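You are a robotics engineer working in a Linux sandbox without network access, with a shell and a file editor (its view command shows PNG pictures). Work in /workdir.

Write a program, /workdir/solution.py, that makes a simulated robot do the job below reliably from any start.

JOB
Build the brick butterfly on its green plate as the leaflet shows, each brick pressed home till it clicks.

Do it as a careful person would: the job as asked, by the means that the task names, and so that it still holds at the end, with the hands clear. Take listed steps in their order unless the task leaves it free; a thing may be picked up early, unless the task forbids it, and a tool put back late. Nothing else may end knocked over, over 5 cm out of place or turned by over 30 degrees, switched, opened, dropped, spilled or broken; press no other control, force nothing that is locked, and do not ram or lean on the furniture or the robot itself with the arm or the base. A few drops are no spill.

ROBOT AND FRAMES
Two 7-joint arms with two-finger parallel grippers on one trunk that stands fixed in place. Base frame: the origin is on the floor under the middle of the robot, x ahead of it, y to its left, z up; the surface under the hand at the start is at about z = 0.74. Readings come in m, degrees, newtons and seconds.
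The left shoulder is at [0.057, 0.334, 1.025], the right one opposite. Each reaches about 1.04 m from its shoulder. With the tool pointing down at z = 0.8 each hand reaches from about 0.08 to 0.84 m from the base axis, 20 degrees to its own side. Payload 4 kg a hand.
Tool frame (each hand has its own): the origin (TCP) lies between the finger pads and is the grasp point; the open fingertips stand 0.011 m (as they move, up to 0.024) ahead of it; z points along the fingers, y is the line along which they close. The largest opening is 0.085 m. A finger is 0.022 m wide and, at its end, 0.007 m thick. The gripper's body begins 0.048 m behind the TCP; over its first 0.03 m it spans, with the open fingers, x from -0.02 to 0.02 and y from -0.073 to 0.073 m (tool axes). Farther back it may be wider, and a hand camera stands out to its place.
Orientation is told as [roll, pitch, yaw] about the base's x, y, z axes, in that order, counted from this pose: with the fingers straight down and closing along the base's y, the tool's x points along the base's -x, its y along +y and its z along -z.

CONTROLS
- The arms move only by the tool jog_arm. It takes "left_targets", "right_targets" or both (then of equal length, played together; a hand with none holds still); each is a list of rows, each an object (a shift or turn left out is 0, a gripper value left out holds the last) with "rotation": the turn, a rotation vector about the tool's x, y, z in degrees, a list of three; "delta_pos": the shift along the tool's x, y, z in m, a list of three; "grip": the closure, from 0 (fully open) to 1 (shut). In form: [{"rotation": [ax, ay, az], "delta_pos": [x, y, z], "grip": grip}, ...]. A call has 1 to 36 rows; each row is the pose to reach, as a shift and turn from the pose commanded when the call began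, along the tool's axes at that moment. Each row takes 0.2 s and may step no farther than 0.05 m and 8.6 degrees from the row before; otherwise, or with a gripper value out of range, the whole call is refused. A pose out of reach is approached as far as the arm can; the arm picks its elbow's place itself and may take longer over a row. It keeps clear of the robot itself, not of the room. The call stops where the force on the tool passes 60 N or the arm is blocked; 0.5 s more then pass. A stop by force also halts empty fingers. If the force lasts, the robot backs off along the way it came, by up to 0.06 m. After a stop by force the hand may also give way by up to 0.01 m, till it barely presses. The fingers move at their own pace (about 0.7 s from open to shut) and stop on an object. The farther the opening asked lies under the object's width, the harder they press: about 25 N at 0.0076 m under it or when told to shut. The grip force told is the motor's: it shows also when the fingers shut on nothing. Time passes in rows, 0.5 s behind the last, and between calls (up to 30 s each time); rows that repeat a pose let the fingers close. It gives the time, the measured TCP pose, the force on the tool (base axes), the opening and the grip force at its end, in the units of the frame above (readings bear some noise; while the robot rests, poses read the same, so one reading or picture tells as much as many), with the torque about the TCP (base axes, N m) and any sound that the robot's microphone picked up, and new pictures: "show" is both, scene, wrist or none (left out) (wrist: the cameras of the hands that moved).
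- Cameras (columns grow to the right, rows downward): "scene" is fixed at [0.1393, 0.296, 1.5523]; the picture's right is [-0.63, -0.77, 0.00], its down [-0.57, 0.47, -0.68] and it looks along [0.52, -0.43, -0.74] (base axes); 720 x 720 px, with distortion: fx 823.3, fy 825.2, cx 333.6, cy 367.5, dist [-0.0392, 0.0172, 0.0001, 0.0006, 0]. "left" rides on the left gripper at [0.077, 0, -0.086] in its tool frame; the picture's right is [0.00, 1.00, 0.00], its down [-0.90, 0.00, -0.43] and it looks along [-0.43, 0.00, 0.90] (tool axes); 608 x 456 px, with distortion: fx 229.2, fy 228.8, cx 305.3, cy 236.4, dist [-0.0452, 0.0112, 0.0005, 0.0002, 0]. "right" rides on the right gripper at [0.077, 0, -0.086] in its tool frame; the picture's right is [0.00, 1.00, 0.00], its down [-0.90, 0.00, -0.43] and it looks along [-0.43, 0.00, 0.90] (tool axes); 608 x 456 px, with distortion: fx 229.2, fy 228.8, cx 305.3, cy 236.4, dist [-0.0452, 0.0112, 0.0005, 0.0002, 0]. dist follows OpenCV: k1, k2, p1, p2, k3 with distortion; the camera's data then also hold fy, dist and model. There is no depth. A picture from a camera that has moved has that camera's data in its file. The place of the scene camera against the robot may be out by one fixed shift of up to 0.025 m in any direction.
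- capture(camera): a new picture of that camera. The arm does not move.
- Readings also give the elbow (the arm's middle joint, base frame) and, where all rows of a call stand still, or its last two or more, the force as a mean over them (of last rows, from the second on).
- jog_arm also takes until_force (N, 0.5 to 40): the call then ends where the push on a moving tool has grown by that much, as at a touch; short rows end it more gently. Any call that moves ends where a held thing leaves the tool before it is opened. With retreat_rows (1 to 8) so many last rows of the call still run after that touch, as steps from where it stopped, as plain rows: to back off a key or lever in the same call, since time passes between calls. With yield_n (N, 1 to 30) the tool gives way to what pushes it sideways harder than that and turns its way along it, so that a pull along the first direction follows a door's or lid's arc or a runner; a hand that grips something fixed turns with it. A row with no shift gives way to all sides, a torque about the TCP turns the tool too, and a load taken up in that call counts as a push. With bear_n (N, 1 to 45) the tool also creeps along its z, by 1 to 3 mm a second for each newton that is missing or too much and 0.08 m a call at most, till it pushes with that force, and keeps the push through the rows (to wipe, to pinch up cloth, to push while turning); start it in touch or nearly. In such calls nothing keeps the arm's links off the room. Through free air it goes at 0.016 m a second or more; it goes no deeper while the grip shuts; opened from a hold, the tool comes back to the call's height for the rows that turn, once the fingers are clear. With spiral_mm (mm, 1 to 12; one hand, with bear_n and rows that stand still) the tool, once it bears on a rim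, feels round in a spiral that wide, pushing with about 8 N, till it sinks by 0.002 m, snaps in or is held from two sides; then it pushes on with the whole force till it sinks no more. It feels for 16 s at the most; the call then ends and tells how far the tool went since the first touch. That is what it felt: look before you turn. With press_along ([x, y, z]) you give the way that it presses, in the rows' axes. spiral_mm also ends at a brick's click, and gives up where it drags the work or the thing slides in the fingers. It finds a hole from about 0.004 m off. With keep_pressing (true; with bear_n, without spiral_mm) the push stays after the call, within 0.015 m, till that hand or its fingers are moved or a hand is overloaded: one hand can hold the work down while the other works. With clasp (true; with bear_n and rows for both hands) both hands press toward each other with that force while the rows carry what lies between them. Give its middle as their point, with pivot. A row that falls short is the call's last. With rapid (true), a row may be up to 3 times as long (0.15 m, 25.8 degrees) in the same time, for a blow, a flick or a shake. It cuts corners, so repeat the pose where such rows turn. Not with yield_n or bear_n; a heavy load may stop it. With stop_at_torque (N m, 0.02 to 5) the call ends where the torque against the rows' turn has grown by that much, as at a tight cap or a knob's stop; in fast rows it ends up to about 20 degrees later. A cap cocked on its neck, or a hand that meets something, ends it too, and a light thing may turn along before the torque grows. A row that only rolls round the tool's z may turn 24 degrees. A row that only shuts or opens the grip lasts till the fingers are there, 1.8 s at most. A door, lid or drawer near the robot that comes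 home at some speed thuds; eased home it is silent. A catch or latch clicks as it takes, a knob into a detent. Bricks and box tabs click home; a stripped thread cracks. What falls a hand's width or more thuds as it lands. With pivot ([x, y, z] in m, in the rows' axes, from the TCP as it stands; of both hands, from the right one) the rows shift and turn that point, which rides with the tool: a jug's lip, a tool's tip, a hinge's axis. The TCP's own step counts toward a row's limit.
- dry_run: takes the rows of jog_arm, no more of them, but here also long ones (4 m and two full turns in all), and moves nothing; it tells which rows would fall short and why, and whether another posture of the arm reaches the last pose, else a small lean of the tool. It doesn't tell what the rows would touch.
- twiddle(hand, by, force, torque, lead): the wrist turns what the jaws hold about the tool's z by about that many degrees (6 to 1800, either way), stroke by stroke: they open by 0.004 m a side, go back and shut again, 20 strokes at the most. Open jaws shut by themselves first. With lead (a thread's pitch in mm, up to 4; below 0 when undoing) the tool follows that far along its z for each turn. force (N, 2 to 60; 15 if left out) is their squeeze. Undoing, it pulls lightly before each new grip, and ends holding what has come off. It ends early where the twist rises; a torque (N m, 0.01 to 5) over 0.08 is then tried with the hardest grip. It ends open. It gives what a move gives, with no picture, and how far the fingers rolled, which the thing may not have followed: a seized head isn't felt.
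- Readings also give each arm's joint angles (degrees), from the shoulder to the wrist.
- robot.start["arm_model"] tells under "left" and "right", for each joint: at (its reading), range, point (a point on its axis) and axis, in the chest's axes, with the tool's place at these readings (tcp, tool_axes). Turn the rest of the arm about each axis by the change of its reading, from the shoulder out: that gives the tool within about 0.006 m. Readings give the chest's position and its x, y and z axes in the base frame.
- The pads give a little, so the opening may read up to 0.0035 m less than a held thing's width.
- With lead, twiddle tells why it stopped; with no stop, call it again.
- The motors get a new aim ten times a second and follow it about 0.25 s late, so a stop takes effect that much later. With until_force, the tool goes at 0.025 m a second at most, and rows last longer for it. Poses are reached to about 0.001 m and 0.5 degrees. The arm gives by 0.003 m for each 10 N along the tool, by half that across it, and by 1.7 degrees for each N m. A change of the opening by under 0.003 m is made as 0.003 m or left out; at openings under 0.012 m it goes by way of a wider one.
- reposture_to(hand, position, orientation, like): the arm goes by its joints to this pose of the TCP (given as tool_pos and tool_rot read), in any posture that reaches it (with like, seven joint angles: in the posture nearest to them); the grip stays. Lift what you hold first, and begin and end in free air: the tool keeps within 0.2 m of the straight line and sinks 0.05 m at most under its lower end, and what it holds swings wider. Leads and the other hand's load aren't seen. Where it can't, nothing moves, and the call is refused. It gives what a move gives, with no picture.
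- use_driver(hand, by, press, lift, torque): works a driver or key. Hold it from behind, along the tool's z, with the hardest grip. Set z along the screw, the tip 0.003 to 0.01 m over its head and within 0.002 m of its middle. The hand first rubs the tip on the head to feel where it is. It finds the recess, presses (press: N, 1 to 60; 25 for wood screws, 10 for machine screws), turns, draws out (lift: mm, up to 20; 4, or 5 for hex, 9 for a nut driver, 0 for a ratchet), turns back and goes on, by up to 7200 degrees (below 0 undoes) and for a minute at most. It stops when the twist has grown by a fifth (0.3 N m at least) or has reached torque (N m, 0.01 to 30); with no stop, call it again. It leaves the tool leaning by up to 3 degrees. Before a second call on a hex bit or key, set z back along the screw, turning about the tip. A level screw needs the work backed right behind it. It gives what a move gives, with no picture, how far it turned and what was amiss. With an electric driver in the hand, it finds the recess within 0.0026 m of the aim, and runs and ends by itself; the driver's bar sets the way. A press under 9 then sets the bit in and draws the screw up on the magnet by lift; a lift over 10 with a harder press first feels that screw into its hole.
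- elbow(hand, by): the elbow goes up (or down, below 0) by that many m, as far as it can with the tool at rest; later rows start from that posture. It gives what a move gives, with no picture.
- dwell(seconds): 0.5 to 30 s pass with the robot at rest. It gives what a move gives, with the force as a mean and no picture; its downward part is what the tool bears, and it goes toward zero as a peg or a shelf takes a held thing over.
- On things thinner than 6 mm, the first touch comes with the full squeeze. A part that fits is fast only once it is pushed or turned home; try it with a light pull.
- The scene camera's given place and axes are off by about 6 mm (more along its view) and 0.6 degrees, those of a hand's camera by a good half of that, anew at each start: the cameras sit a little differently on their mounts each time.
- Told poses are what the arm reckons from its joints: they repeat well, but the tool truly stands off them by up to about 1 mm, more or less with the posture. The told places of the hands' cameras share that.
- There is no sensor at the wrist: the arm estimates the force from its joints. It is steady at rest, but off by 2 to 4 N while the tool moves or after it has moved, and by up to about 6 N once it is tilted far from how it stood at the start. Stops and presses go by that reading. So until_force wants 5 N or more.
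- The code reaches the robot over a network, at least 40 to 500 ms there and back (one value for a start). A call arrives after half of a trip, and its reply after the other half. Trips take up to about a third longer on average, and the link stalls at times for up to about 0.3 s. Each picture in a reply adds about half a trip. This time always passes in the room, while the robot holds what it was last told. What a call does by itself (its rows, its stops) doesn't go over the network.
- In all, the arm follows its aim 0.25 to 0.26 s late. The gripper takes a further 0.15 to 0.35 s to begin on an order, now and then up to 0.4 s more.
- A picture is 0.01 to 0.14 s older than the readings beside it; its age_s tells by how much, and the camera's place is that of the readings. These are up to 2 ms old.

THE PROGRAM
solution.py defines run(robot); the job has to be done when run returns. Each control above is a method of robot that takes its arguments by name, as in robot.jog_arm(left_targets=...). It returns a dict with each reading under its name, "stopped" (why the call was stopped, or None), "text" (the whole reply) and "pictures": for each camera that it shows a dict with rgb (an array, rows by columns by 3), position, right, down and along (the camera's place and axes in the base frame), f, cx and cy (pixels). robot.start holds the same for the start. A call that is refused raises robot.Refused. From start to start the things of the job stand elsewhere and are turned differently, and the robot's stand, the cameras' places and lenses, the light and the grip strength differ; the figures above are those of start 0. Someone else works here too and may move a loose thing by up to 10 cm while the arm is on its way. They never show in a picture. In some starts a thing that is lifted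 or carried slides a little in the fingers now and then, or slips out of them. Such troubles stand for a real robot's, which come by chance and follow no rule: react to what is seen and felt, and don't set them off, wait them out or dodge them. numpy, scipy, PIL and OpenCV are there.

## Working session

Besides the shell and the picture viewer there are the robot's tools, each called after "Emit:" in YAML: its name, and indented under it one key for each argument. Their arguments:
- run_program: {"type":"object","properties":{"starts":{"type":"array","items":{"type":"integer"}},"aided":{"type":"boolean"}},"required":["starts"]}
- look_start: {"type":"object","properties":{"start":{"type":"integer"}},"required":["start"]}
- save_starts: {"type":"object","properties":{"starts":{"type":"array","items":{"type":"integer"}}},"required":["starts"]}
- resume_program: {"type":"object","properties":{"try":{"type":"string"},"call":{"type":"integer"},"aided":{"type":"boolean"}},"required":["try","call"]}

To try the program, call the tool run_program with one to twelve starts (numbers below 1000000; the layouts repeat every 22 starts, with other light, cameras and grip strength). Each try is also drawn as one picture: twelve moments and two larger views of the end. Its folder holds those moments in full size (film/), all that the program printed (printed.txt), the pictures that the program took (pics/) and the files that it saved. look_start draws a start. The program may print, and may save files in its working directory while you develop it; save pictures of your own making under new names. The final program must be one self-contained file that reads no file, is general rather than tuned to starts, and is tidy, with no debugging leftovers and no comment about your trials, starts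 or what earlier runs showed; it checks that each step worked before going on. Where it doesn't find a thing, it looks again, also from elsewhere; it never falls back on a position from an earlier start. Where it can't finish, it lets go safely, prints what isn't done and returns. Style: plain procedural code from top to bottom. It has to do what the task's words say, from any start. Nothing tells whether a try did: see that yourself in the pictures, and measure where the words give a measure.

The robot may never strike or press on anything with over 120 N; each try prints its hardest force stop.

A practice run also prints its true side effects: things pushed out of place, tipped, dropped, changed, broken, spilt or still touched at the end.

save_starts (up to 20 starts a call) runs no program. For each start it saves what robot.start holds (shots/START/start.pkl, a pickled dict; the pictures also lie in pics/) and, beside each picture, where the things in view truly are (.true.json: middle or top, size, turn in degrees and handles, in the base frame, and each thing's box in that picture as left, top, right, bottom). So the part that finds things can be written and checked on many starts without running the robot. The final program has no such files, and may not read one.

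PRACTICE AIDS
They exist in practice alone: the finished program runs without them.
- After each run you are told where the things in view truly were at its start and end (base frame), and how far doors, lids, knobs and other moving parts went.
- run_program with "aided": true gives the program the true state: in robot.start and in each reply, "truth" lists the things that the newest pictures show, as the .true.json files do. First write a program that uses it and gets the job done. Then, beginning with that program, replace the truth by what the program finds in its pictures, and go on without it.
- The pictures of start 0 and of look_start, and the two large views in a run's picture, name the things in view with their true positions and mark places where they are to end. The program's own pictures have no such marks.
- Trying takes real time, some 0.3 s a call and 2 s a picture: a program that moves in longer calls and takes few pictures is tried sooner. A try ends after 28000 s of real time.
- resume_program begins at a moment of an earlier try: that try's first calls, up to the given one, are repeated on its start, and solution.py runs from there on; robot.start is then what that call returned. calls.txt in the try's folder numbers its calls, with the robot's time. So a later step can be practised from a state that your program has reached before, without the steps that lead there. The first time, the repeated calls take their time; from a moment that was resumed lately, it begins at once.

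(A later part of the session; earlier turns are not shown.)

```bash
cd /workdir && cat dev/p9_build.py
```

```text
# ---- Building ----

def see_held(view, held):
    """Measure how the brick sits in the fingers. Returns whether it still sits as it was taken."""
    model = visible_edges(view, [(held.brick.kind, held.T)], view.tool)
    if len(model[0]) < 10:
        return False
    shifts = [(x, 0, z) for x in np.arange(-0.005, 0.0051, 0.001) for z in np.arange(-0.004, 0.0041, 0.001)]
    start = best_of(view, model, [view.tool @ frame(v) for v in shifts])
    free, free_share = fit([(view, model)], start, (0.005, 0.0005, 0.005, 0.005, 0.1, 0.01))
    firm, firm_share = fit([(view, model)], view.tool, (0.0015, 0.0005, 0.0002, 0.003, 0.004, 0.008))
    slide = six(inv(view.tool @ held.T) @ free @ held.T)
    slid = free_share > max(firm_share + 0.2, 0.76) and (abs(slide[2]) > 0.0015 or norm(slide[3:5]) > 0.05)
    say("  held free", slide[:3] * 1000, np.degrees(slide[3:]), "%.2f" % free_share, "firm", six(inv(view.tool) @ firm @ held.T)[:3] * 1000, np.degrees(six(inv(view.tool) @ firm)[3:]), "%.2f" % firm_share)  #dbg
    mark(view, model, free if slid else firm)  #dbg
    held.seen = inv(view.tool) @ (free if slid else firm) @ held.T
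    if slid:
        held.T = held.seen
    return not slid and firm_share > (0.15 if held.brick.kind == "round" else 0.3)


def standoff(s, place):
    """A small shift away from the bricks that the new one will stand next to, in the plate's frame."""
    def box(p):
        points = apply(p.T, corners(p.kind))
        return points.min(0), points.max(0)

    away, (low, high) = np.zeros(3), box(place)
    for other in s.built:
        other_low, other_high = box(other)
        gaps = np.maximum(low - other_high, other_low - high)
        if gaps.max() < 0.001 and np.sum(gaps < -0.005) == 2 and gaps[2] < -0.005:
            away[gaps.argmax()] += np.sign(low - other_low)[gaps.argmax()]
    return 0.002 * np.sign(away)


def seat_pose(s, place, held, shift=(0, 0, 0)):
    """The upright tool pose that has the held brick in its place, or so far from it along the plate's axes."""
    brick = s.plate @ frame(shift) @ place.T @ turn("z", held.turn)
    upright = hand_pose(0, 0, 0, heading_of(brick @ inv(held.seen)))
    x, y, _ = brick[:3, 3] - (upright @ held.seen)[:3, 3]
    return frame((x, y, s.table + place.T[2, 3] + shift[2] + held.T[2, 3])) @ upright


def choose_turn(s, place, held):
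    """Of the ways round that the brick fits its place with the fingers where they have room, take the easiest."""
    first = 90 if place.kind == "2x2" and abs(held.T[1, 1]) < 0.7 else 0

    def effort(angle):
        held.turn = angle
        return strain(s, held.hand, seat_pose(s, place, held))

    held.turn = min([0] if place.kind == "slope" else [first, first + 180], key=effort)


def see_plate(s, view, others=()):
    """Measure the plate anew. Returns whether it still lies flat at about the same place."""
    T = track_plate(s, view, level(s, s.plate), others)
    if T is None or T[2, 3] > max(s.table + 0.0005, s.plate[2, 3]) + 0.0013:
        return False
    s.plate = T
    return True


def sight(s, place, held):
    """Measure the plate and the held brick in one picture. Returns what is amiss, if anything."""
    view = look(s, held.hand)
    if not holding(s, held):
        return "lost"
    if slipped(s, held) or not see_held(view, held):
        return "askew"
    return None if see_plate(s, view, [(place.kind, view.tool @ held.seen)]) else "moved"


def pushing(s, hand, pose, force):
    """What to ask of the arm for a push straight down at a pose: under load it gives way up and a little outward."""
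    outward = (pose[:2, 3] - s.shoulder[hand][:2]) / radius(s, hand, pose[:3, 3])
    return frame(-GIVE * force * np.r_[0.19 * outward, 1]) @ pose


def press(s, hand, pose, kind, clicks):
    """Press down at a pose, harder and harder till so many bricks are home, then ease off along the same line.
    A held brick that doesn't begin to sink is off its studs, and isn't forced. Returns the height reached."""
    for stage, force in enumerate(PUSHES[kind]):
        unstopped = move(s, hand, pushing(s, hand, raised(pose, 0.003), force + 5), step=0.002, rest=2, until_force=40)
        height = tool(s, hand)[2, 3] - pose[2, 3]
        F = apply(turn("z", -bearing(s, hand, pose[:3, 3])), np.array(s.reading[hand + "_ft_force"]))  #dbg
        say("    stage", force, "h %.1f" % (height * 1000), "F", F.round(1), "xy", (tool(s, hand) - pose)[:2, 3] * 1000, "r %.2f" % radius(s, hand, pose[:3, 3]), s.clicks - clicks)  #dbg
        highest = 0.0027 if s.held is not None and stage >= 2 else 0.006
        if stage > 0 and s.clicks >= clicks or not unstopped or not -0.0015 < height < highest:
            break
    if unstopped:
        move(s, hand, raised(pose, height), step=0.003, until_force=40)
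    return height


def top_pose(s, place, heading):
    """Where the shut fingertips bear on the middle of a brick: on its studs, or on a slope's ridge beside them."""
    T, point = s.plate @ place.T, stud_tops(place.kind).mean(0)
    if place.kind == "slope":
        lengthwise = abs(np.cos(np.radians(heading - yaw_of(T)))) > 0.7
        point = np.array([(FINGER_HALF_WIDTH if lengthwise else 0.007) - 0.0023, 0, BODY])
    return hand_pose(*apply(T, point)[:2], s.table + place.T[2, 3] + point[2] + fingertip(0), heading)


def press_top(s, place, heading, clicks):
    """Press on a brick that stands on its place with the shut fingers. Returns how high above its seat it stands."""
    hand = s.builder
    above = raised(top_pose(s, place, heading), 0.014)
    move(s, hand, raised(s.aim[hand], max(0, above[2, 3] - s.aim[hand][2, 3])), above, step=0.006)
    see_plate(s, look(s, hand), [(place.kind, s.plate @ place.T)])
    top = top_pose(s, place, heading)
    move(s, hand, raised(top, 0.012), opening=0, rest=5)
    height = press(s, hand, top, place.kind, clicks)
    say("  ON TOP %.1f" % (height * 1000), s.clicks - clicks)  #dbg
    move(s, hand, raised(top, 0.014), step=0.005)
    return height


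def let_go(s, held):
    """Open the fingers only so far that their backs keep clear of the neighbouring bricks."""
    set_fingers(s, held.hand, held.width + 0.004)
    s.held = None


def take_again(s, place, held, height):
    """Grip the brick that stands so high above its seat."""
    G = raised(seat_pose(s, place, held), height)
    move(s, held.hand, raised(G, s.aim[held.hand][2, 3] - G[2, 3]), opening=held.width + 0.005, rest=5)
    sink(s, held.hand, G[2, 3])
    set_fingers(s, held.hand, 0)
    s.held = held


def press_home(s, place, held):
    """Set the held brick on its place, press it home and let go. Returns what was amiss, if anything."""
    hand, held.seen, clicks = held.hand, held.T, s.clicks + 1
    choose_turn(s, place, held)
    above = max(model_height(s) - place.T[2, 3], STUD_HEIGHT) + 0.008
    hover = STUD_HEIGHT + 0.004 + (BODY if place.grip == "studs" else 0)
    travel(s, hand, seat_pose(s, place, held, standoff(s, place) + (0, 0, above)))
    amiss = sight(s, place, held)
    for attempt, (dx, dy) in enumerate(np.array(SEARCH) / 1000):
        if amiss:
            return amiss
        goal = seat_pose(s, place, held, standoff(s, place) + (0, 0, hover))
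        move(s, hand, raised(goal, max(0, s.aim[hand][2, 3] - goal[2, 3])))
        if s.aim[hand][2, 3] > goal[2, 3] + 0.001 and sink(s, hand, goal[2, 3]) > 0.002:
            lift(s, hand, 0.01)
            amiss = sight(s, place, held)
            continue
        amiss = sight(s, place, held)
        if amiss:
            return amiss
        seat = seat_pose(s, place, held, (dx, dy, 0))
        move(s, hand, raised(seat, hover - 0.001))
        off = apply(inv(s.plate @ place.T), (tool(s, hand) @ held.seen)[:3, 3])  #dbg
        height = sink(s, hand, seat[2, 3] + 0.002, step=0.002) + 0.002
        if height < 0.006:
            height = press(s, hand, seat, place.kind, clicks)
        say("  PRESS", place.kind, np.array([dx, dy]) * 1000, "off", off[:2] * 1000, "h %.1f" % (height * 1000), "CLICK" if s.clicks >= clicks else "miss")  #dbg
        engaged = height < 0.002 or height < 0.004 and attempt >= 2 and place.kind != "round"
        if s.clicks < clicks and not engaged:
            move(s, hand, raised(seat, max(0.009, height + 0.004)), step=0.004)
            if 0.0045 < height < 0.01:
                held.T = frame((0, 0, height - STUD_HEIGHT)) @ held.T
            amiss = sight(s, place, held)
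            if amiss != "moved" or sink(s, hand, seat[2, 3] + height, step=0.002) > 0.002:
                continue
        let_go(s, held)
        height = 0 if s.clicks >= clicks else press_top(s, place, heading_of(seat), clicks)
        if s.clicks >= clicks or height < 0.0015:
            return None
        take_again(s, place, held, height)
        lift(s, hand, 0.006, step=0.003)
        amiss = sight(s, place, held)
    return "no click"


def uncovered(s, place):
    """Whether no other brick sits on this one's studs."""
    tops = apply(place.T, stud_tops(place.kind))
    for other in s.built:
        underside = (*np.array(STUDS[other.kind]) * PITCH / 2, 0.005)
        if np.all(np.abs(apply(inv(other.T), tops)) < underside, axis=1).any():
            return False
    return True


def press_again(s):
    """While fewer bricks have clicked home than are built in, press on the upper ones, the latest first."""
    latest = s.built[-1].T[:3, 3]
    for place in sorted(s.built, key=lambda place: norm(place.T[:3, 3] - latest)):
        if s.clicks >= len(s.built) or not uncovered(s, place):
            continue
        tops = [top_pose(s, place, yaw_of(s.plate) + more) for more in (0, 90, 180, 270)]
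        tops = [top for top in tops if clearance(s, obstacles(s), raised(top, 0.006), 0.016) > 0]
        if tops:
            top = min(tops, key=lambda top: strain(s, s.builder, top))
            say("  AGAIN", s.built.index(place))  #dbg
            travel(s, s.builder, raised(top, 0.014), opening=0.016)
            press_top(s, place, heading_of(top), len(s.built))
            look_at_model(s)


def look_at_model(s):
    lift(s, s.builder, 0.03, step=0.006)
    if overview(s, s.plate[:2, 3], yaw_of(s.plate)) is None:
        resurvey(s)


def set_brick(s, place):
    """Build the held brick in and check it, or else put it back on the table. Returns whether it is built in."""
    shortfall, before = len(s.built) - s.clicks, s.plate[:2, 3]
    amiss = press_home(s, place, s.held)
    say("result", amiss)  #dbg
    if amiss is None:
        s.built.append(place)
        look_at_model(s)
        if len(s.built) - s.clicks > shortfall:
            press_again(s)
    elif amiss == "lost":
        note_loss(s)
    else:
        lift(s, s.builder, 0.03)
        if amiss == "moved":
            overview(s, before, yaw_of(s.plate))
            s.stale = True
        put_down(s)
        if amiss == "moved" and norm(s.plate[:2, 3] - before) < 0.01:
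            slide_plate(s, np.zeros(2))
    return amiss is None


def add_brick(s, place):
    s.searches = 0
    for _ in range(60):
        if s.stale:
            resurvey(s)
        elif plate_ready(s) and fetch(s, place) and set_brick(s, place):
            return
    raise Stuck("a brick couldn't be picked up or didn't go home")


def prepare(s):
    """Find everything, and measure the table's height and the camera's mount."""
    for _ in range(3):
        resurvey(s)
        hand, spot = s.builder, free_spots(s, 0.02, s.plate[:2, 3])[0]
        touch = hand_pose(*spot + (0, 0, fingertip(0)), bearing(s, hand, spot))
        travel(s, hand, raised(touch, 0.02), opening=0)
        height = sink(s, hand, touch[2, 3], past=0.01, step=0.002)
        say("touch", height)  #dbg
        lift(s, hand, 0.04)
        if abs(height) < 0.005:
            s.table += height
            s.plate = level(s, s.plate)
            if calibrate(s, hand):
                return
    raise Stuck("the table and the plate couldn't be measured")


def withdraw(s):
    """Lower whatever is still held till it bears on something, let go, and take the hand away."""
    if s.held is not None:
        sink(s, s.held.hand, s.table + fingertip(0) + 0.003)
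        set_fingers(s, s.held.hand, s.held.opening)
        s.held = None
    park(s, s.working)


def run(robot):
    arms = robot.start["arm_model"]
    s = SimpleNamespace(robot=robot, reading=robot.start, table=TABLE, plate=None, builder=None, working=None,
                        held=None, lost=None, built=[], loose=[], doubts=[], calibrated=[], balance={},
                        surveys=0, searches=0, stale=False, clicks=0, span=(-0.5, 0.3), wall=-1.0)
    s.shoulder = {hand: np.add(robot.start["chest position"], arms[hand]["point"][1]) for hand in ("left", "right")}
    s.wrist_sign = {hand: np.sign(arms[hand]["axis"][6][2]) for hand in s.shoulder}
    s.aim = {hand: tool(s, hand) for hand in s.shoulder}
    s.mount = {hand: np.eye(4) for hand in s.shoulder}
    s.places = [SimpleNamespace(colour=LABELS.index(colour), kind=kind, grip=grip,
                                T=flat((4.5 - row) * PITCH, (4.5 - column) * PITCH, PLATE + layer * BODY, yaw))
                for _, colour, kind, column, row, layer, yaw, grip in LEAFLET]
    try:
        park(s, "right")
        prepare(s)
        for place in s.places:
            say("=====", len(s.built), LABELS[place.colour], place.kind)  #dbg
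            add_brick(s, place)
        press_again(s)
        print("The butterfly is built." if s.clicks >= len(s.built) else "Not done: a brick hasn't clicked home.")
    except (Stuck, robot.Refused) as reason:
        print(f"Not done: {len(s.places) - len(s.built)} bricks are still missing, because {reason}.")
    finally:  #dbg
        save()  #dbg
    withdraw(s)
```

```bash
cd /workdir && cat dev/p8_handle.py
```

```text
# ---- Handling loose bricks and the plate ----

def grip_width(kind, axis):
    return 2 * STUD_RADIUS if axis == "studs" else STUDS[kind][axis != "x"] * PITCH - 2 * GAP


def strain(s, hand, G):
    """How near a pose comes to the wrist's stop, from 0 (far from it) to 1."""
    return (abs(nearest(heading_of(G) - bearing(s, hand, G[:3, 3]), 0)) / 180) ** 4


def comfortable(s, hand, G):
    return reachable(s, hand, G) and strain(s, hand, G) < 0.6


def easy_heading(s, hand, p, lean):
    """The heading at which the hand leans so far with its wrist out to its own side, where it doesn't flip over."""
    return bearing(s, hand, p) - 1.2 * lean * np.sign(s.shoulder[hand][1])


def with_room(s, points, hand, G, width, cost):
    """The grip at G with the opening that suits the room there best, or None."""
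    grips = []
    for play in (0.008, 0.005, 0.003):
        gap = clearance(s, points, G, width + 2 * play)
        if gap > 0.001:
            grips.append(SimpleNamespace(hand=hand, G=G, width=width, opening=width + 2 * play,
                                         cost=cost + (0.008 - play) * 150 + max(0, 0.005 - gap) * 150))
    return min(grips, key=lambda grip: grip.cost, default=None)


def building_pose(brick, place, heading):
    """Where the upright hand stands to take a brick for that place; it leaves the brick's lower part free."""
    tips = {"studs": (-PITCH / 2, 0, BODY + 0.0003), "high": (0, 0, 0.0105)}.get(place.grip, (0, 0, 0.0082))
    return hand_pose(*apply(brick.T, np.array(tips)) + (0, 0, fingertip(grip_width(brick.kind, place.grip))), heading)


def building_grip(s, brick, place, about=None):
    """The easiest grip on an upright brick that suits its place, at about that heading if one is given; or None."""
    hand, points, grips = s.builder, obstacles(s, brick), []
    first = yaw_of(brick.T) + (90 if place.grip in ("x", "studs") else 0)
    for heading in first + np.arange(0, 360, min(180, SYMMETRY[brick.kind])):
        G = building_pose(brick, place, heading)
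        if comfortable(s, hand, G) and (about is None or abs(nearest(heading - about, 0)) < 12):
            cost = strain(s, hand, G) + (brick.kind == "slope") * strain(s, hand, s.plate @ place.T @ inv(brick.T) @ G)
            grips.append(with_room(s, points, hand, G, grip_width(brick.kind, place.grip), cost))
    return min(filter(None, grips), key=lambda grip: grip.cost, default=None)


def skew(kind, closing):
    """How far fingers that close along this direction of a brick are from lying flat on two of its sides."""
    x, y, z = np.degrees(np.arccos(np.abs(closing).clip(0, 1)))
    return min(90 - z, z + 15) if kind == "round" else min(x + 15 * (kind == "slope"), y, z + 15)


def upright_lean(T):
    """The lean of the hand at which a brick that is held like this stands upright."""
    return nearest(np.degrees(np.arctan2(T[0, 2], -T[2, 2])), 20)


def moving_grip(s, brick):
    """The easiest grip of either hand on a brick that lies any way up, by which it can best be turned upright."""
    points, options, best = obstacles(s, brick), [], None
    centre = apply(brick.T, np.array([0, 0, BODY / 2]))
    headings = [np.degrees(np.arctan2(y, x)) + more
                for x, y, z in brick.T[:3, :3].T if abs(z) < 0.7 for more in (90, -90)]
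    for hand in s.shoulder:
        for heading in headings + list(range(0, 360, 20)):
            for lean in (-30, -15, 0, 15, 25, 35, 45):
                G = hand_pose(*centre, heading, lean)
                T = inv(G) @ brick.T
                unturned = 100 if abs(T[1, 2]) > 0.5 else abs(upright_lean(T) - np.clip(upright_lean(T), -15, 60))
                awkward = 1 + abs(nearest(heading - easy_heading(s, hand, centre, lean), 0)) / 120
                cost = (skew(brick.kind, T[1, :3]) / 15 + unturned / 20 + awkward * abs(lean) / 60
                        + 0.8 * (hand != s.builder))
                extent = apply(T, hull_points(brick.kind))[:, 1]
                for depth, more in ((0.008, 0), (0.003, 0.4), (-0.002, 1)):
                    pose = G @ frame((0, middle_of(extent), depth - fingertip(np.ptp(extent))))
                    lowest = apply(pose, finger_solids(np.ptp(extent))[0])[:, 2].min()
                    pose = raised(pose, max(0, s.table + 0.0025 - lowest))
                    if comfortable(s, hand, pose):
                        options.append((cost + more + strain(s, hand, pose), hand, pose, np.ptp(extent)))
    for cost, hand, pose, width in sorted(options, key=lambda option: option[0]):
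        if best is not None and best.cost < cost:
            break
        grip = with_room(s, points, hand, pose, width, cost + doubts(s, brick.at) * DICE.random())
        if grip is not None and (best is None or grip.cost < best.cost):
            best = grip
    return best


def slipped(s, held):
    return abs(s.reading[held.hand + "_width"] - held.width) > 0.002


def holding(s, held):
    """Whether the fingers still have the brick, if only by its studs."""
    if s.reading["stopped"] or slipped(s, held):
        set_fingers(s, held.hand, 0)
    return s.reading[held.hand + "_width"] > 0.005


def strike_off(s, brick):
    s.loose = [other for other in s.loose if other is not brick]


def grasp(s, brick, grip, T):
    """Go down on a brick that lies at T, shut the fingers and lift it. Returns whether the hand holds it."""
    hand, G = grip.hand, grip.G
    short = sink(s, hand, G[2, 3])
    width = set_fingers(s, hand, 0) if short < 0.003 else 0
    say("  pick", hand, show(G), "short %.1f" % (short * 1000), "width", width, "of %.4f" % grip.width, s.reading[hand + "_finger_force"])  #dbg
    if not grip.width / 2 < width < grip.width + 0.004:
        set_fingers(s, hand, grip.opening)
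        lift(s, hand, 0.04)
        s.doubts.append(brick.at)
        brick.T = None
        return False
    strike_off(s, brick)
    s.held = SimpleNamespace(hand=hand, brick=brick, width=width, opening=grip.opening, T=inv(raised(G, short)) @ T)
    s.lost = None if brick is s.lost else s.lost
    lift(s, hand, 0.014)
    return True


def pick(s, brick, place, heading):
    """Take a brick for that place, after a close look at it from that side. Returns whether the hand holds it."""
    hand = s.builder
    if not inspect(s, hand, brick, heading):
        brick.T = None
    grip = building_grip(s, brick, place, heading) if brick.T is not None and brick.kind == place.kind else None
    if grip is None:
        s.doubts.append(brick.at)
        return False
    G = grip.G
    move(s, hand, raised(G, max(0.03, s.aim[hand][2, 3] - G[2, 3])), raised(G, 0.024), opening=grip.opening, rest=4)
    return grasp(s, brick, grip, flat(*brick.T[:3, 3], heading_of(G)) if brick.kind == "round" else brick.T)


def free_spots(s, size, near, keep_out=()):
    """Places on the table with room for a thing of that radius; first come roomy ones within the builder's reach."""
    spots = floor_grid(np.arange(s.front + 0.035, 0.8, 0.008), np.arange(*s.span, 0.008), s.table).reshape(-1, 3)
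    room = cKDTree(np.vstack([obstacles(s)[:, :2], *keep_out])).query(spots[:, :2])[0] - size
    beyond = np.maximum(0, radius(s, s.builder, spots) - (REACH - 0.015))
    cost = (40 * np.maximum(0, 0.022 - room) + 6 * np.maximum(0, 0.035 - room) + 0.5 * (beyond > 0) + 3 * beyond
            + 0.3 * norm(spots[:, :2] - near, axis=1) + 3 * np.maximum(0, 0.16 - norm(spots - s.plate[:3, 3], axis=1)))
    return [spots[k] for k in np.argsort(cost) if room[k] > 0.006]


def resting_pose(s, held, keep_out):
    """A tool pose that sets the held brick down with room around it, as nearly upright as the hand can lean."""
    hand, points, hull = held.hand, obstacles(s), apply(held.T, hull_points(held.brick.kind))
    solid, wanted = np.vstack([hull, *finger_solids(held.width)[:2]]), upright_lean(held.T) * (abs(held.T[1, 2]) < 0.5)
    size = norm(corners(held.brick.kind)[:, :2], axis=1).max() + 0.01 * held.brick.tipped
    spots = free_spots(s, size, s.aim[hand][:2, 3], keep_out)
    for lean in dict.fromkeys(np.clip(wanted, (-30, -15, 0), (65, 55, 40))):
        for spot in spots[:60] + spots[60::12]:
            for more in (0, 25, -25, 50, -50, 90, -90)[:7 if abs(lean) < 30 else 3]:
                G = hand_pose(0, 0, 0, easy_heading(s, hand, spot, lean) + more, lean)
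                G = frame(spot - (*apply(G, middle_of(hull))[:2], apply(G, solid)[:, 2].min())) @ G
                if reachable(s, hand, G) and clearance(s, points, G, held.opening) > 0.003:
                    return G
    return None


def note_loss(s):
    lift(s, s.held.hand, 0.03)
    s.lost, s.held, s.stale = s.held.brick, None, True


def put_down(s, keep_out=()):
    """Set the held brick on a free part of the table and let go."""
    held, brick, hand = s.held, s.held.brick, s.held.hand
    for _ in range(4):
        G = resting_pose(s, held, keep_out)
        if G is None:
            break
        travel(s, hand, raised(G, 0.03))
        short = sink(s, hand, G[2, 3], past=0.006 if brick.tipped else 0.001) if holding(s, held) else 0
        say("  put down", show(G), "lean %.0f" % upright_lean(inv(G)), "short %.1f" % (short * 1000))  #dbg
        if not holding(s, held):
            return note_loss(s)
        if short < (0.022 if slipped(s, held) else 0.012):
            unsure = brick.tipped or slipped(s, held)
            note_brick(s, brick, brick.kind, raised(s.aim[hand], G[2, 3] - s.aim[hand][2, 3]) @ held.T)
            brick.T = None if unsure or brick.tipped else brick.T
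            s.loose.append(brick)
            set_fingers(s, hand, held.opening)
            s.held = None
            return lift(s, hand, 0.04)
        lift(s, hand, 0.02)
        keep_out, s.stale = [*keep_out, footprint("2x3", G @ held.T)], True
    raise Stuck("there is no free place on the table")


def ready(s, hand):
    s.stale = s.stale or hand not in s.calibrated and not calibrate(s, hand)
    return not s.stale


def examine(s, brick):
    """Make sure that the brick's kind and pose are known; one that isn't where it was seen is struck off."""
    hand = s.builder if radius(s, s.builder, brick.at) < 0.8 else min(s.shoulder, key=lambda h: radius(s, h, brick.at))
    if brick.T is None and ready(s, hand):
        on_plate = np.abs(apply(inv(s.plate), np.r_[brick.at, 0])[:2]).max() < 5 * PITCH + 0.005
        if (on_plate or not inspect(s, hand, brick, bearing(s, hand, brick.at))) and not study(s, hand, brick):
            strike_off(s, brick)
            s.doubts.append(brick.at)
            s.stale = True
    return brick.T is not None


def ferry(s, brick, keep_out=()):
    """Move a brick to a free place near the building hand, turning it upright. Returns whether a grip was found."""
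    grip = moving_grip(s, brick)
    say("ferry", LABELS[brick.colour], brick.kind, brick.at, "TIPPED" if brick.tipped else "", grip and (grip.hand, "%.0f" % upright_lean(inv(grip.G)), "%.3f %.2f" % (grip.opening, grip.cost)))  #dbg
    if grip is not None and ready(s, grip.hand):
        above = raised(grip.G, max(0.024, brick.top + 0.032 - grip.G[2, 3]))
        if not travel(s, grip.hand, above, opening=grip.opening):
            s.doubts.append(brick.at)
        elif grasp(s, brick, grip, brick.T):
            put_down(s, [*keep_out, brick.cells])
    return grip is not None


def shift_aside(s, brick, keep_out=()):
    """Move a brick away, or else the neighbour that keeps the fingers from it."""
    if examine(s, brick) and not ferry(s, brick, keep_out):
        s.doubts.append(brick.at)
        near = [other for other in s.loose if other is not brick and norm(other.at - brick.at) < 0.09]
        for other in sorted(near, key=lambda other: norm(other.at - brick.at)):
            if not examine(s, other) or ferry(s, other, keep_out):
                return
        brick.T = None


def fetch(s, place):
    """Take the next step toward holding a brick as that place needs it. Returns whether the building hand does."""
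    bricks = [b for b in s.loose if b.colour == place.colour and b.kind in (None, place.kind)]
    if not bricks:
        s.searches += 1
        if s.searches > 4:
            raise Stuck(f"a {LABELS[place.colour]} brick can't be found")
        s.lost, s.stale = s.lost or SimpleNamespace(colour=place.colour, kind=place.kind), True
        return False
    brick = min(bricks, key=lambda b: radius(s, s.builder, b.at) + doubts(s, b.at))
    if doubts(s, brick.at) > 12:
        raise Stuck(f"a {LABELS[place.colour]} brick lies where the fingers can't take it")
    if not examine(s, brick) or brick.kind != place.kind:
        return False
    grip = None if brick.tipped or doubts(s, brick.at) % 3 == 2 else building_grip(s, brick, place)
    if grip is None:
        shift_aside(s, brick)
    return grip is not None and pick(s, brick, place, heading_of(grip.G))


def resurvey(s):
    s.stale = False
    if s.surveys > 24 or not any(survey(s) for _ in range(3)):
        raise Stuck("the plate or a brick can't be found")
    if s.lost is not None:
        search_plate(s)


def furthest_place(s, T):
    return radius(s, s.builder, apply(T, np.array([place.T[:3, 3] for place in s.places[len(s.built):]]))).max()


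def swept(s, shift):
    stages = np.linspace(0, 1, 2 + int(norm(shift) / 0.02))
    return np.vstack([footprint("plate", s.plate)[::3] + k * shift for k in stages])


def in_the_way(s, shift):
    area = cKDTree(swept(s, shift))
    return [brick for brick in s.loose if area.query(brick.cells)[0].min() < (0.014 if shift.any() else 0.007)]


def needed_shift(s):
    """How the plate is best moved for the hand to build on it upright."""
    if furthest_place(s, s.plate) < REACH + 0.005:
        return np.zeros(2)
    shifts = floor_grid(np.arange(-0.32, 0.01, 0.01), np.arange(-0.3, 0.31, 0.02), 0).reshape(-1, 3)
    edge = apply(s.plate, corners("plate"))[:, 0].min() - s.front
    shifts = [v[:2] for v in shifts if edge + v[0] > 0.01 and furthest_place(s, frame(v) @ s.plate) < REACH - 0.01]
    if not shifts:
        raise Stuck("the plate can't be brought within reach")
    return min(sorted(shifts, key=norm)[:60], key=lambda v: norm(v) + 0.05 * len(in_the_way(s, v)))


def slide_plate(s, shift):
    """Press the plate flat with the fingertips on its free rows, and draw it along the table."""
    hand, top = s.builder, apply(s.plate, np.array([-4.2 * PITCH, 0, PLATE + STUD_HEIGHT]))
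    poses = [leaned(s, hand, top, heading, fingertip(0.04)) for heading in (yaw_of(s.plate), bearing(s, hand, top))]
    G = next((T for T in poses if T is not None), None)
    if G is not None:
        pads = np.vstack(hand_solids(G, 0.04)[:2])
        G = frame(top - pads[pads[:, 2] < pads[:, 2].min() + 0.001].mean(0)) @ G
        arrived = travel(s, hand, raised(G, 0.025), opening=0.04)
        if arrived and -0.007 < sink(s, hand, G[2, 3], past=0.01, step=0.003) < 0.005:
            pressed = raised(s.aim[hand], -0.005)
            move(s, hand, pressed, frame((*shift, 0)) @ pressed, step=0.005, until_force=30)
        lift(s, hand, 0.04)
    s.stale = s.stale or overview(s, s.plate[:2, 3] + shift, yaw_of(s.plate)) is None


def plate_ready(s):
    """Take the next step toward a plate that is clear of loose bricks and within reach. Returns whether it was so."""
    shift = needed_shift(s)
    blocking = [brick for brick in in_the_way(s, shift) if shift.any() or doubts(s, brick.at) < 4]
    if blocking:
        say("clear the way", shift, len(blocking))  #dbg
        brick = min(blocking, key=lambda b: doubts(s, b.at) - norm(b.at - s.plate[:2, 3]))
        if brick.T is None:
            examine(s, brick)
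        else:
            shift_aside(s, brick, [swept(s, shift)])
    elif shift.any():
        before = s.plate[:2, 3]
        s.stale = overview(s, before, yaw_of(s.plate)) is None or norm(s.plate[:2, 3] - before) > 0.01
        if not s.stale:
            slide_plate(s, shift)
    return not blocking and not shift.any()
```

```bash
cd /workdir && cat dev/head.py dev/p4_move.py dev/b_x.py dev/rec.py
```

```text
"""Builds the brick butterfly of the leaflet on its green plate.

The hand cameras find the plate and the loose bricks. The hand that is nearer to the plate builds; the other one
brings over bricks that lie out of its reach. A brick counts as built in once it has clicked. Poses are 4 x 4
matrices, and all that is known about the scene is handed along in the namespace `s`.
"""
from functools import lru_cache
from types import SimpleNamespace

import cv2
import numpy as np
from numpy.linalg import inv, norm
from scipy import ndimage
from scipy.optimize import least_squares
from scipy.spatial import ConvexHull, cKDTree
from scipy.spatial.transform import Rotation
from scipy.stats import theilslopes

# Bricks, in metres. A brick's frame lies in the middle of its underside; a slope falls toward its +x.
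PITCH, GAP = 0.016, 0.00025
BODY, PLATE, LIP = 0.0192, 0.0064, 0.0064
STUD_HEIGHT, STUD_RADIUS, HOLE_RADIUS, TUBE_RADIUS = 0.004, 0.0046, 0.0029, 0.0066
STUDS = {"plate": (10, 10), "2x3": (3, 2), "2x2": (2, 2), "slope": (2, 2), "round": (1, 1)}
SYMMETRY = {"plate": 90, "2x3": 180, "2x2": 90, "slope": 360, "round": 20}

# The leaflet: step, colour, kind, column and row of the middle as seen from above, layer, turn,
# and the grip that leaves room for the fingers (closing along the brick's x or y, along y high up, or on its studs).
LEAFLET = [
    (2, "black", "2x3", 4.5, 3.0, 0, 0, "y"),
    (2, "black", "2x3", 4.5, 6.0, 0, 0, "y"),
    (3, "purple", "2x3", 2.0, 3.5, 0, 90, "y"),
    (3, "purple", "2x3", 7.0, 3.5, 0, 90, "y"),
    (4, "orange", "2x2", 2.5, 6.5, 0, 90, "y"),
    (4, "orange", "2x2", 6.5, 6.5, 0, 90, "y"),
    (5, "purple", "2x3", 1.0, 1.5, 0, 90, "x"),
    (5, "purple", "2x3", 8.0, 1.5, 0, 90, "x"),
    (6, "orange", "slope", 2.5, 6.5, 1, 90, "y"),
    (6, "orange", "slope", 6.5, 6.5, 1, -90, "y"),
    (7, "pink", "2x2", 1.5, 2.5, 1, 0, "y"),
    (7, "pink", "2x2", 7.5, 2.5, 1, 0, "y"),
    (8, "black", "slope", 4.5, 6.5, 1, 180, "studs"),
    (8, "yellow", "2x2", 4.5, 4.5, 1, 0, "y"),
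    (9, "black", "2x2", 4.5, 2.5, 1, 0, "high"),
    (10, "white", "round", 1.0, 2.0, 2, 0, "y"),
    (10, "white", "round", 8.0, 2.0, 2, 0, "y"),
    (11, "black", "slope", 4.5, 2.5, 2, 180, "y"),
    (12, "red", "round", 4.0, 2.0, 3, 90, "y"),
    (12, "red", "round", 5.0, 2.0, 3, 90, "y"),
]

# Pushes in newtons with which a brick is pressed, one after the other, till it clicks.
PUSHES = {"2x3": (2, 18, 24, 30, 36), "2x2": (2, 12, 18, 24, 30), "slope": (2, 12, 18, 24, 30), "round": (1, 5, 9, 13)}

# Offsets in millimetres at which a brick is tried, one after the other.
SEARCH = [(0, 0), (0, 0), (0.6, 0), (-0.6, 0), (0, 0.6), (0, -0.6), (0.8, 0.8), (-0.8, -0.8), (0.8, -0.8), (-0.8, 0.8)]

# Rounds of the search for a fallen brick's pose: guesses kept, variations tried of each, and leeway in cells.
NARROWING = [(400, 16, 9), (300, 16, 7), (200, 16, 7), (120, 20, 5), (80, 24, 5),
             (50, 30, 3), (30, 30, 3), (20, 40, 3), (8, 1, 3)]

# Robot and room.
TABLE = 0.74  # the table's height till it has been touched
FULL_OPENING = 0.085
FINGER_HALF_WIDTH = 0.011
REACH = 0.70  # from the shoulder to the wrist
WRIST = 0.31  # from the wrist to the TCP
CAMERA = np.array([0.077, 0, -0.086])  # in the tool frame
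GIVE = 0.00063  # how far the arm gives for each newton of a downward push

# Pixel labels, the colour balance that makes wood look alike in any light, and the cell sizes of rectified pictures.
LABELS = ["hidden", "wood", "grey", "edge", "black", "white", "green", "purple", "pink", "red", "orange", "yellow"]
HIDDEN, WOOD, GREY, EDGE, BLACK, WHITE, GREEN, PURPLE, PINK, RED, ORANGE, YELLOW = range(len(LABELS))
WOOD_TINT = np.array([0.15, 0, -0.19])
CELL, FINE = 0.002, 0.0006
DICE = np.random.default_rng(0)


class Stuck(Exception):
    """The job can't be carried on."""
# ---- Moving the hands ----

def tool(s, hand):
    R = Rotation.from_euler("xyz", s.reading[hand + "_tool_rot"], degrees=True).as_matrix()
    return frame(s.reading[hand + "_tool_pos"], R @ np.diag([-1.0, 1.0, -1.0]))


def bearing(s, hand, p):
    d = p[:2] - s.shoulder[hand][:2]
    return np.degrees(np.arctan2(d[1], d[0]))


def radius(s, hand, p):
    return norm(p[..., :2] - s.shoulder[hand][:2], axis=-1)


def heading_of(T):
    return np.degrees(np.arctan2(T[0, 1], -T[1, 1]))


def reachable(s, hand, T):
    return norm(T[:3, 3] - WRIST * T[:3, 2] - s.shoulder[hand]) < REACH + 0.005


def path(s, hand, goals, step):
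    """Poses one row apart through the goals; the wrist turns the way that keeps it off its stop."""
    poses, A = [], s.aim[hand]
    ha = nearest(heading_of(A), bearing(s, hand, A[:3, 3]) + s.wrist_sign[hand] * s.reading[hand + "_joint angles"][6])
    for B in goals:
        hb = nearest(heading_of(B), bearing(s, hand, B[:3, 3]))
        ta, tb = (frame(R=(turn("z", -h) @ T)[:3, :3]) for h, T in ((ha, A), (hb, B)))
        tilt, shift = six(inv(ta) @ tb), B[:3, 3] - A[:3, 3]
        angle = np.hypot(hb - ha, np.degrees(norm(tilt)))
        n = max(1, int(np.ceil(max(norm(shift) / step, angle / 8))))
        for k in np.arange(1, n + 1) / n:
            poses.append(flat(*(A[:3, 3] + k * shift), ha + k * (hb - ha)) @ ta @ nudge(k * tilt))
        A, ha = B, hb
    return poses


def listen(s, reply):
    """Keep count of the bricks that are home: each clicks as it seats, and pops if it comes loose again."""
    sounds = reply.get("heard") or ""
    s.clicks += sounds.count("click") - sounds.count("pop")


def move(s, hand, *goals, step=0.04, rest=1, opening=None, **options):
    """Move through the goals. Returns whether the hand got there without being stopped or falling short."""
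    poses = path(s, hand, goals, step)
    poses += [poses[-1] if poses else s.aim[hand]] * rest
    while poses:
        back = inv(s.aim[hand])
        steps = [six(back @ T) for T in poses[:36]]
        count = next((k for k, v in enumerate(steps) if norm(v[3:]) > 2.9), len(steps))
        rows = [{"delta_pos": v[:3].tolist(), "rotation": np.degrees(v[3:]).tolist()} for v in steps[:count]]
        if opening is not None:
            rows[0]["grip"] = float(np.clip(1 - opening / FULL_OPENING, 0, 1))
        s.aim[hand], poses = poses[count - 1], poses[count:]
        s.reading = s.robot.jog_arm(**{hand + "_targets": rows}, **options)
        listen(s, s.reading)
        note(s, hand)  #dbg
        off = six(inv(s.aim[hand]) @ tool(s, hand))
        in_air = bool(goals) and not options
        if s.reading["stopped"] or in_air and (norm(off[:3]) > 0.002 or norm(off[3:]) > 0.02):
            s.aim[hand] = tool(s, hand)
            return False
        if in_air:
            s.aim[hand] = s.aim[hand] @ nudge(0.2 * off)
    return True


def sink(s, hand, z, past=0.0, force=7, step=0.005):
    """Lower the hand to the height z or so far past it, or till it meets something. Returns its height above z."""
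    move(s, hand, raised(s.aim[hand], z - past - s.aim[hand][2, 3]), step=step, until_force=force)
    return tool(s, hand)[2, 3] - z


def lift(s, hand, dz, step=0.01):
    move(s, hand, raised(s.aim[hand], dz), step=step)


def set_fingers(s, hand, opening):
    move(s, hand, opening=opening, rest=2)
    return s.reading[hand + "_width"]


def drawn_in(s, hand, T):
    """The nearest place to T where the hand may turn any way."""
    p, shoulder = T[:3, 3].copy(), s.shoulder[hand]
    p[:2] = shoulder[:2] + (p - shoulder)[:2] * min(1, REACH / radius(s, hand, p))
    p[1] = np.clip(p[1], -0.55, 0.55)
    return frame(p, T[:3, :3])


def hand_solids(G, opening):
    """Corners of the fingers, the palm, the wrist and the camera of a hand at G."""
    wrist = [(x, y, z) for x in (-0.042, 0.042) for y in (-0.06, 0.06) for z in (-0.08, -WRIST - 0.03)]
    camera = [(x, y, z) for x in (0, 0.105) for y in (-0.035, 0.035) for z in (-0.07, -0.13)]
    return [apply(G, np.array(solid)) for solid in finger_solids(opening) + [wrist, camera]]


def off_the_wall(s, G):
    """The pose moved just so far that the open hand keeps clear of the wall."""
    return frame((0, max(0, s.wall - np.vstack(hand_solids(G, FULL_OPENING))[:, 1].min()), 0)) @ G


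def safe_height(s, points, T):
    """The lowest height at which the hand and its load pass safely over the points near a pose."""
    away, hang = norm(points[:, :2] - T[:2, 3], axis=1) - 0.15 * norm(T[:2, 2]), 0.032
    if s.held is None or s.lost is not None:
        top = points[away < 0.08, 2].max(initial=s.table + BODY + STUD_HEIGHT) + 0.03 * (s.lost is not None)
    else:
        top = (points[:, 2] - 0.03 * (away > 0.055))[away < 0.09].max(initial=s.table - 0.004)
    if s.held is not None:
        hang = max(hang, T[2, 3] - apply(T @ s.held.T, hull_points(s.held.brick.kind))[:, 2].min())
    return top + hang + 0.018


def route_to(s, hand, goal, step):
    """A way to the goal over all that stands on the table. A load stays low, so that it can't fall far."""
    way = path(s, hand, [drawn_in(s, hand, s.aim[hand]), drawn_in(s, hand, goal), goal], step)
    stops = [s.aim[hand]] + [off_the_wall(s, T) for T in way]
    points, places = standing(s), np.array([T[:3, 3] for T in stops])
    heights = np.array([safe_height(s, points, T) for T in stops])
    if s.held is None:
        heights = np.maximum(heights.max(), places[:, 2])
    else:
        heights[[0, -1]] = np.maximum(heights, places[:, 2])[[0, -1]]
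        heights = (heights - (norm(places[:, None, :2] - places[:, :2], axis=-1) - 0.02).clip(0)).max(1)
    return [raised(T, z - T[2, 3]) for T, z in zip(stops, heights)] + [goal]


def unwind(s, hand):
    """Bring the arm back to its usual posture, high above the table."""
    home = parking_pose(s, hand)
    high = raised(s.aim[hand], home[2, 3] - s.aim[hand][2, 3])
    move(s, hand, high, drawn_in(s, hand, high), step=0.03)
    say("UNWIND", hand, s.reading[hand + "_joint angles"])  #dbg
    try:
        s.reading = s.robot.reposture_to(hand=hand, position=home[:3, 3].tolist(), orientation=[0, 0, 180],
                                         like=[*s.robot.start[hand + "_joint angles"][:6], 0])
        note(s, hand)  #dbg
        listen(s, s.reading)
        s.aim[hand] = tool(s, hand) if s.reading["stopped"] else home
    except s.robot.Refused as refusal:
        print(f"The {hand} arm keeps its posture: {refusal}")


def travel(s, hand, goal, opening=None):
    """Go to a pose, after the other hand has made room. Gives up if the hand meets something or loses its load."""
    if s.working not in (None, hand):
        park(s, s.working)
    s.working, step = hand, 0.04 if s.held is None else 0.022
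    for attempt in range(3):
        arrived = move(s, hand, *route_to(s, hand, goal, 0.95 * step), step=step, opening=opening, rest=2)
        flipped = s.reading[hand + "_joint angles"][5] < -30 and goal[2, 2] < -0.85
        if arrived and not flipped:
            return True
        if "force" in (s.reading["stopped"] or "") or s.held is not None and not holding(s, s.held):
            break
        if flipped or attempt == 1:
            unwind(s, hand)
    return False


def parking_pose(s, hand):
    x, y, _ = s.shoulder[hand]
    return hand_pose(x + 0.36, 1.35 * y, s.table + 0.26, 0)


def park(s, hand):
    s.working = None
    travel(s, hand, parking_pose(s, hand))
    s.working = None


def look(s, hand):
    reply = s.robot.capture(camera=hand)
    listen(s, reply)
    picture = reply["pictures"][hand]
    view = make_view(s, hand, picture)
    keep(s, hand, view, picture, reply)  #dbg
    return view


def leaned(s, hand, point, heading, ahead, leans=(0, 15, 25, 35, 45)):
    """The most upright pose within reach that has the point so far ahead of the TCP, or None."""
    poses = (hand_pose(*point, heading, lean) @ frame((0, 0, -ahead)) for lean in leans)
    return next((T for T in poses if reachable(s, hand, T)), None)
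def tr(s,tag):
    r=s.robot.capture(camera='right');t=r['truth'];t=t['things'] if isinstance(t,dict) else t
    P=next(k for k in t if 'plate' in k['name'])
    print(tag,*[(k['name'][:6],k['centre'],k['yaw'],k['tilt'],k['foot_top_z']) for k in t if norm(np.subtract(k['centre'],P['centre'])[:2])<.08 and 'black' not in k['name']])
def go(s,tag,base,d,f):
    hand='right';piv=frame((0,0,.0315))
    move(s,hand,pushing(s,hand,base@piv@nudge(np.r_[np.array(d[:3])/1000,np.radians(d[3:])])@inv(piv),f+5),step=.002,rest=2,until_force=40)
    o=six(inv(base)@tool(s,hand))
    print(tag,d,f,'moved',(o[:3]*1000).round(1),np.degrees(o[3:]).round(1),'F',s.reading['right_ft_force'],'M',s.reading['right_ft_torque'],s.clicks)
    return s.clicks>2
def body(s):
    base=tool(s,'right');tr(s,'start')
    for d,f in [((0,0,0,0,0,0),22),((0,0,0,0,1.5,0),22),((0,0,0,0,-1.5,0),22),((0,0,0,1.5,0,0),22),((0,0,0,-1.5,0,0),22),((0,0,0,0,0,1.5),22),((0,0,0,0,0,-1.5),22),((1.5,0,0,0,0,0),22),((-1.5,0,0,0,0,0),22),((0,1.5,0,0,0,0),22),((0,-1.5,0,0,0,0),22),((0,0,0,0,0,0),30),((0,0,0,0,0,0),36)]:
        if go(s,'',base,d,f): break
    tr(s,'after')
import pickle
np.set_printoptions(precision=2, suppress=True, linewidth=400)
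OUT=[];LOG=[];CALLS=[0,0]
def say(*a):
    if not OUT: OUT.append(open('out.txt','w'))
    print('[%d t%d]'%tuple(CALLS),*a,file=OUT[0],flush=True)
def show(T): return np.r_[T[:3,3]*1000,Rotation.from_matrix(T[:3,:3]).as_euler('xyz',degrees=True)]
def note(s,h):
    r=s.reading;CALLS[0]+=1;CALLS[1]=r['time']
    t=' | '.join(l[:130] for l in r['text'].split('\n') if not l.startswith(('time','left_','right_','chest','truth')) and 'stops so far' not in l and 'joints allow' not in l and 'changed by as much' not in l and l.strip())
    LOG.append(dict(call=CALLS[0],hand=h,reading={k:v for k,v in r.items() if k not in('pictures','text')}))
    off=norm(s.aim[h][:3,3]-tool(s,h)[:3,3])
    if t and t!='heard: click': say('    !',h,t,'off %.1f'%(off*1000))
def keep(s,h,view,picture,reply):
    if "heard" in reply["text"]: say("    ! look heard",reply.get("heard"))
    r=s.reading;CALLS[0]+=1;CALLS[1]=r['time']
    view.rec=dict(call=CALLS[0],hand=h,reading={k:v for k,v in r.items() if k not in('pictures','text')},pic={k:v for k,v in picture.items() if k!='rgb'},marks=[],truth=reply.get('truth'),
        state=pickle.loads(pickle.dumps({k:v for k,v in vars(s).items() if k not in('robot','reading','places','dbg_labels','sheet')})))
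    if hasattr(s,'sheet') and not any('sheet' in r for r in LOG): view.rec['sheet']=s.sheet
    LOG.append(view.rec)
def mark(view,model,T):
    if hasattr(view,'rec') and len(model[0]): view.rec['marks'].append(project(view,apply(T,model[0])).astype(np.float32))
def save(): pickle.dump(LOG,open('log.pkl','wb'))
def truth_now(s,h,only=''):
    r=s.robot.capture(camera=h);CALLS[0]+=1;LOG.append(dict(call=CALLS[0],hand=h,reading=LOG[-1]['reading'],pic={},marks=[]))
    t=r['truth'];t=t['things'] if isinstance(t,dict) else t
    say('truth',*['%s %s z%d %s t%s;'%(k['name'].replace('two-by-','').replace(' brick',''),(apply(inv(s.plate),np.array(k['centre']))[:2]*1000).round(),k['centre'][2]*1000,k['foot_top_z'],k['tilt']) for k in t if only in k['name'] and k['centre'][2]>.77])
```

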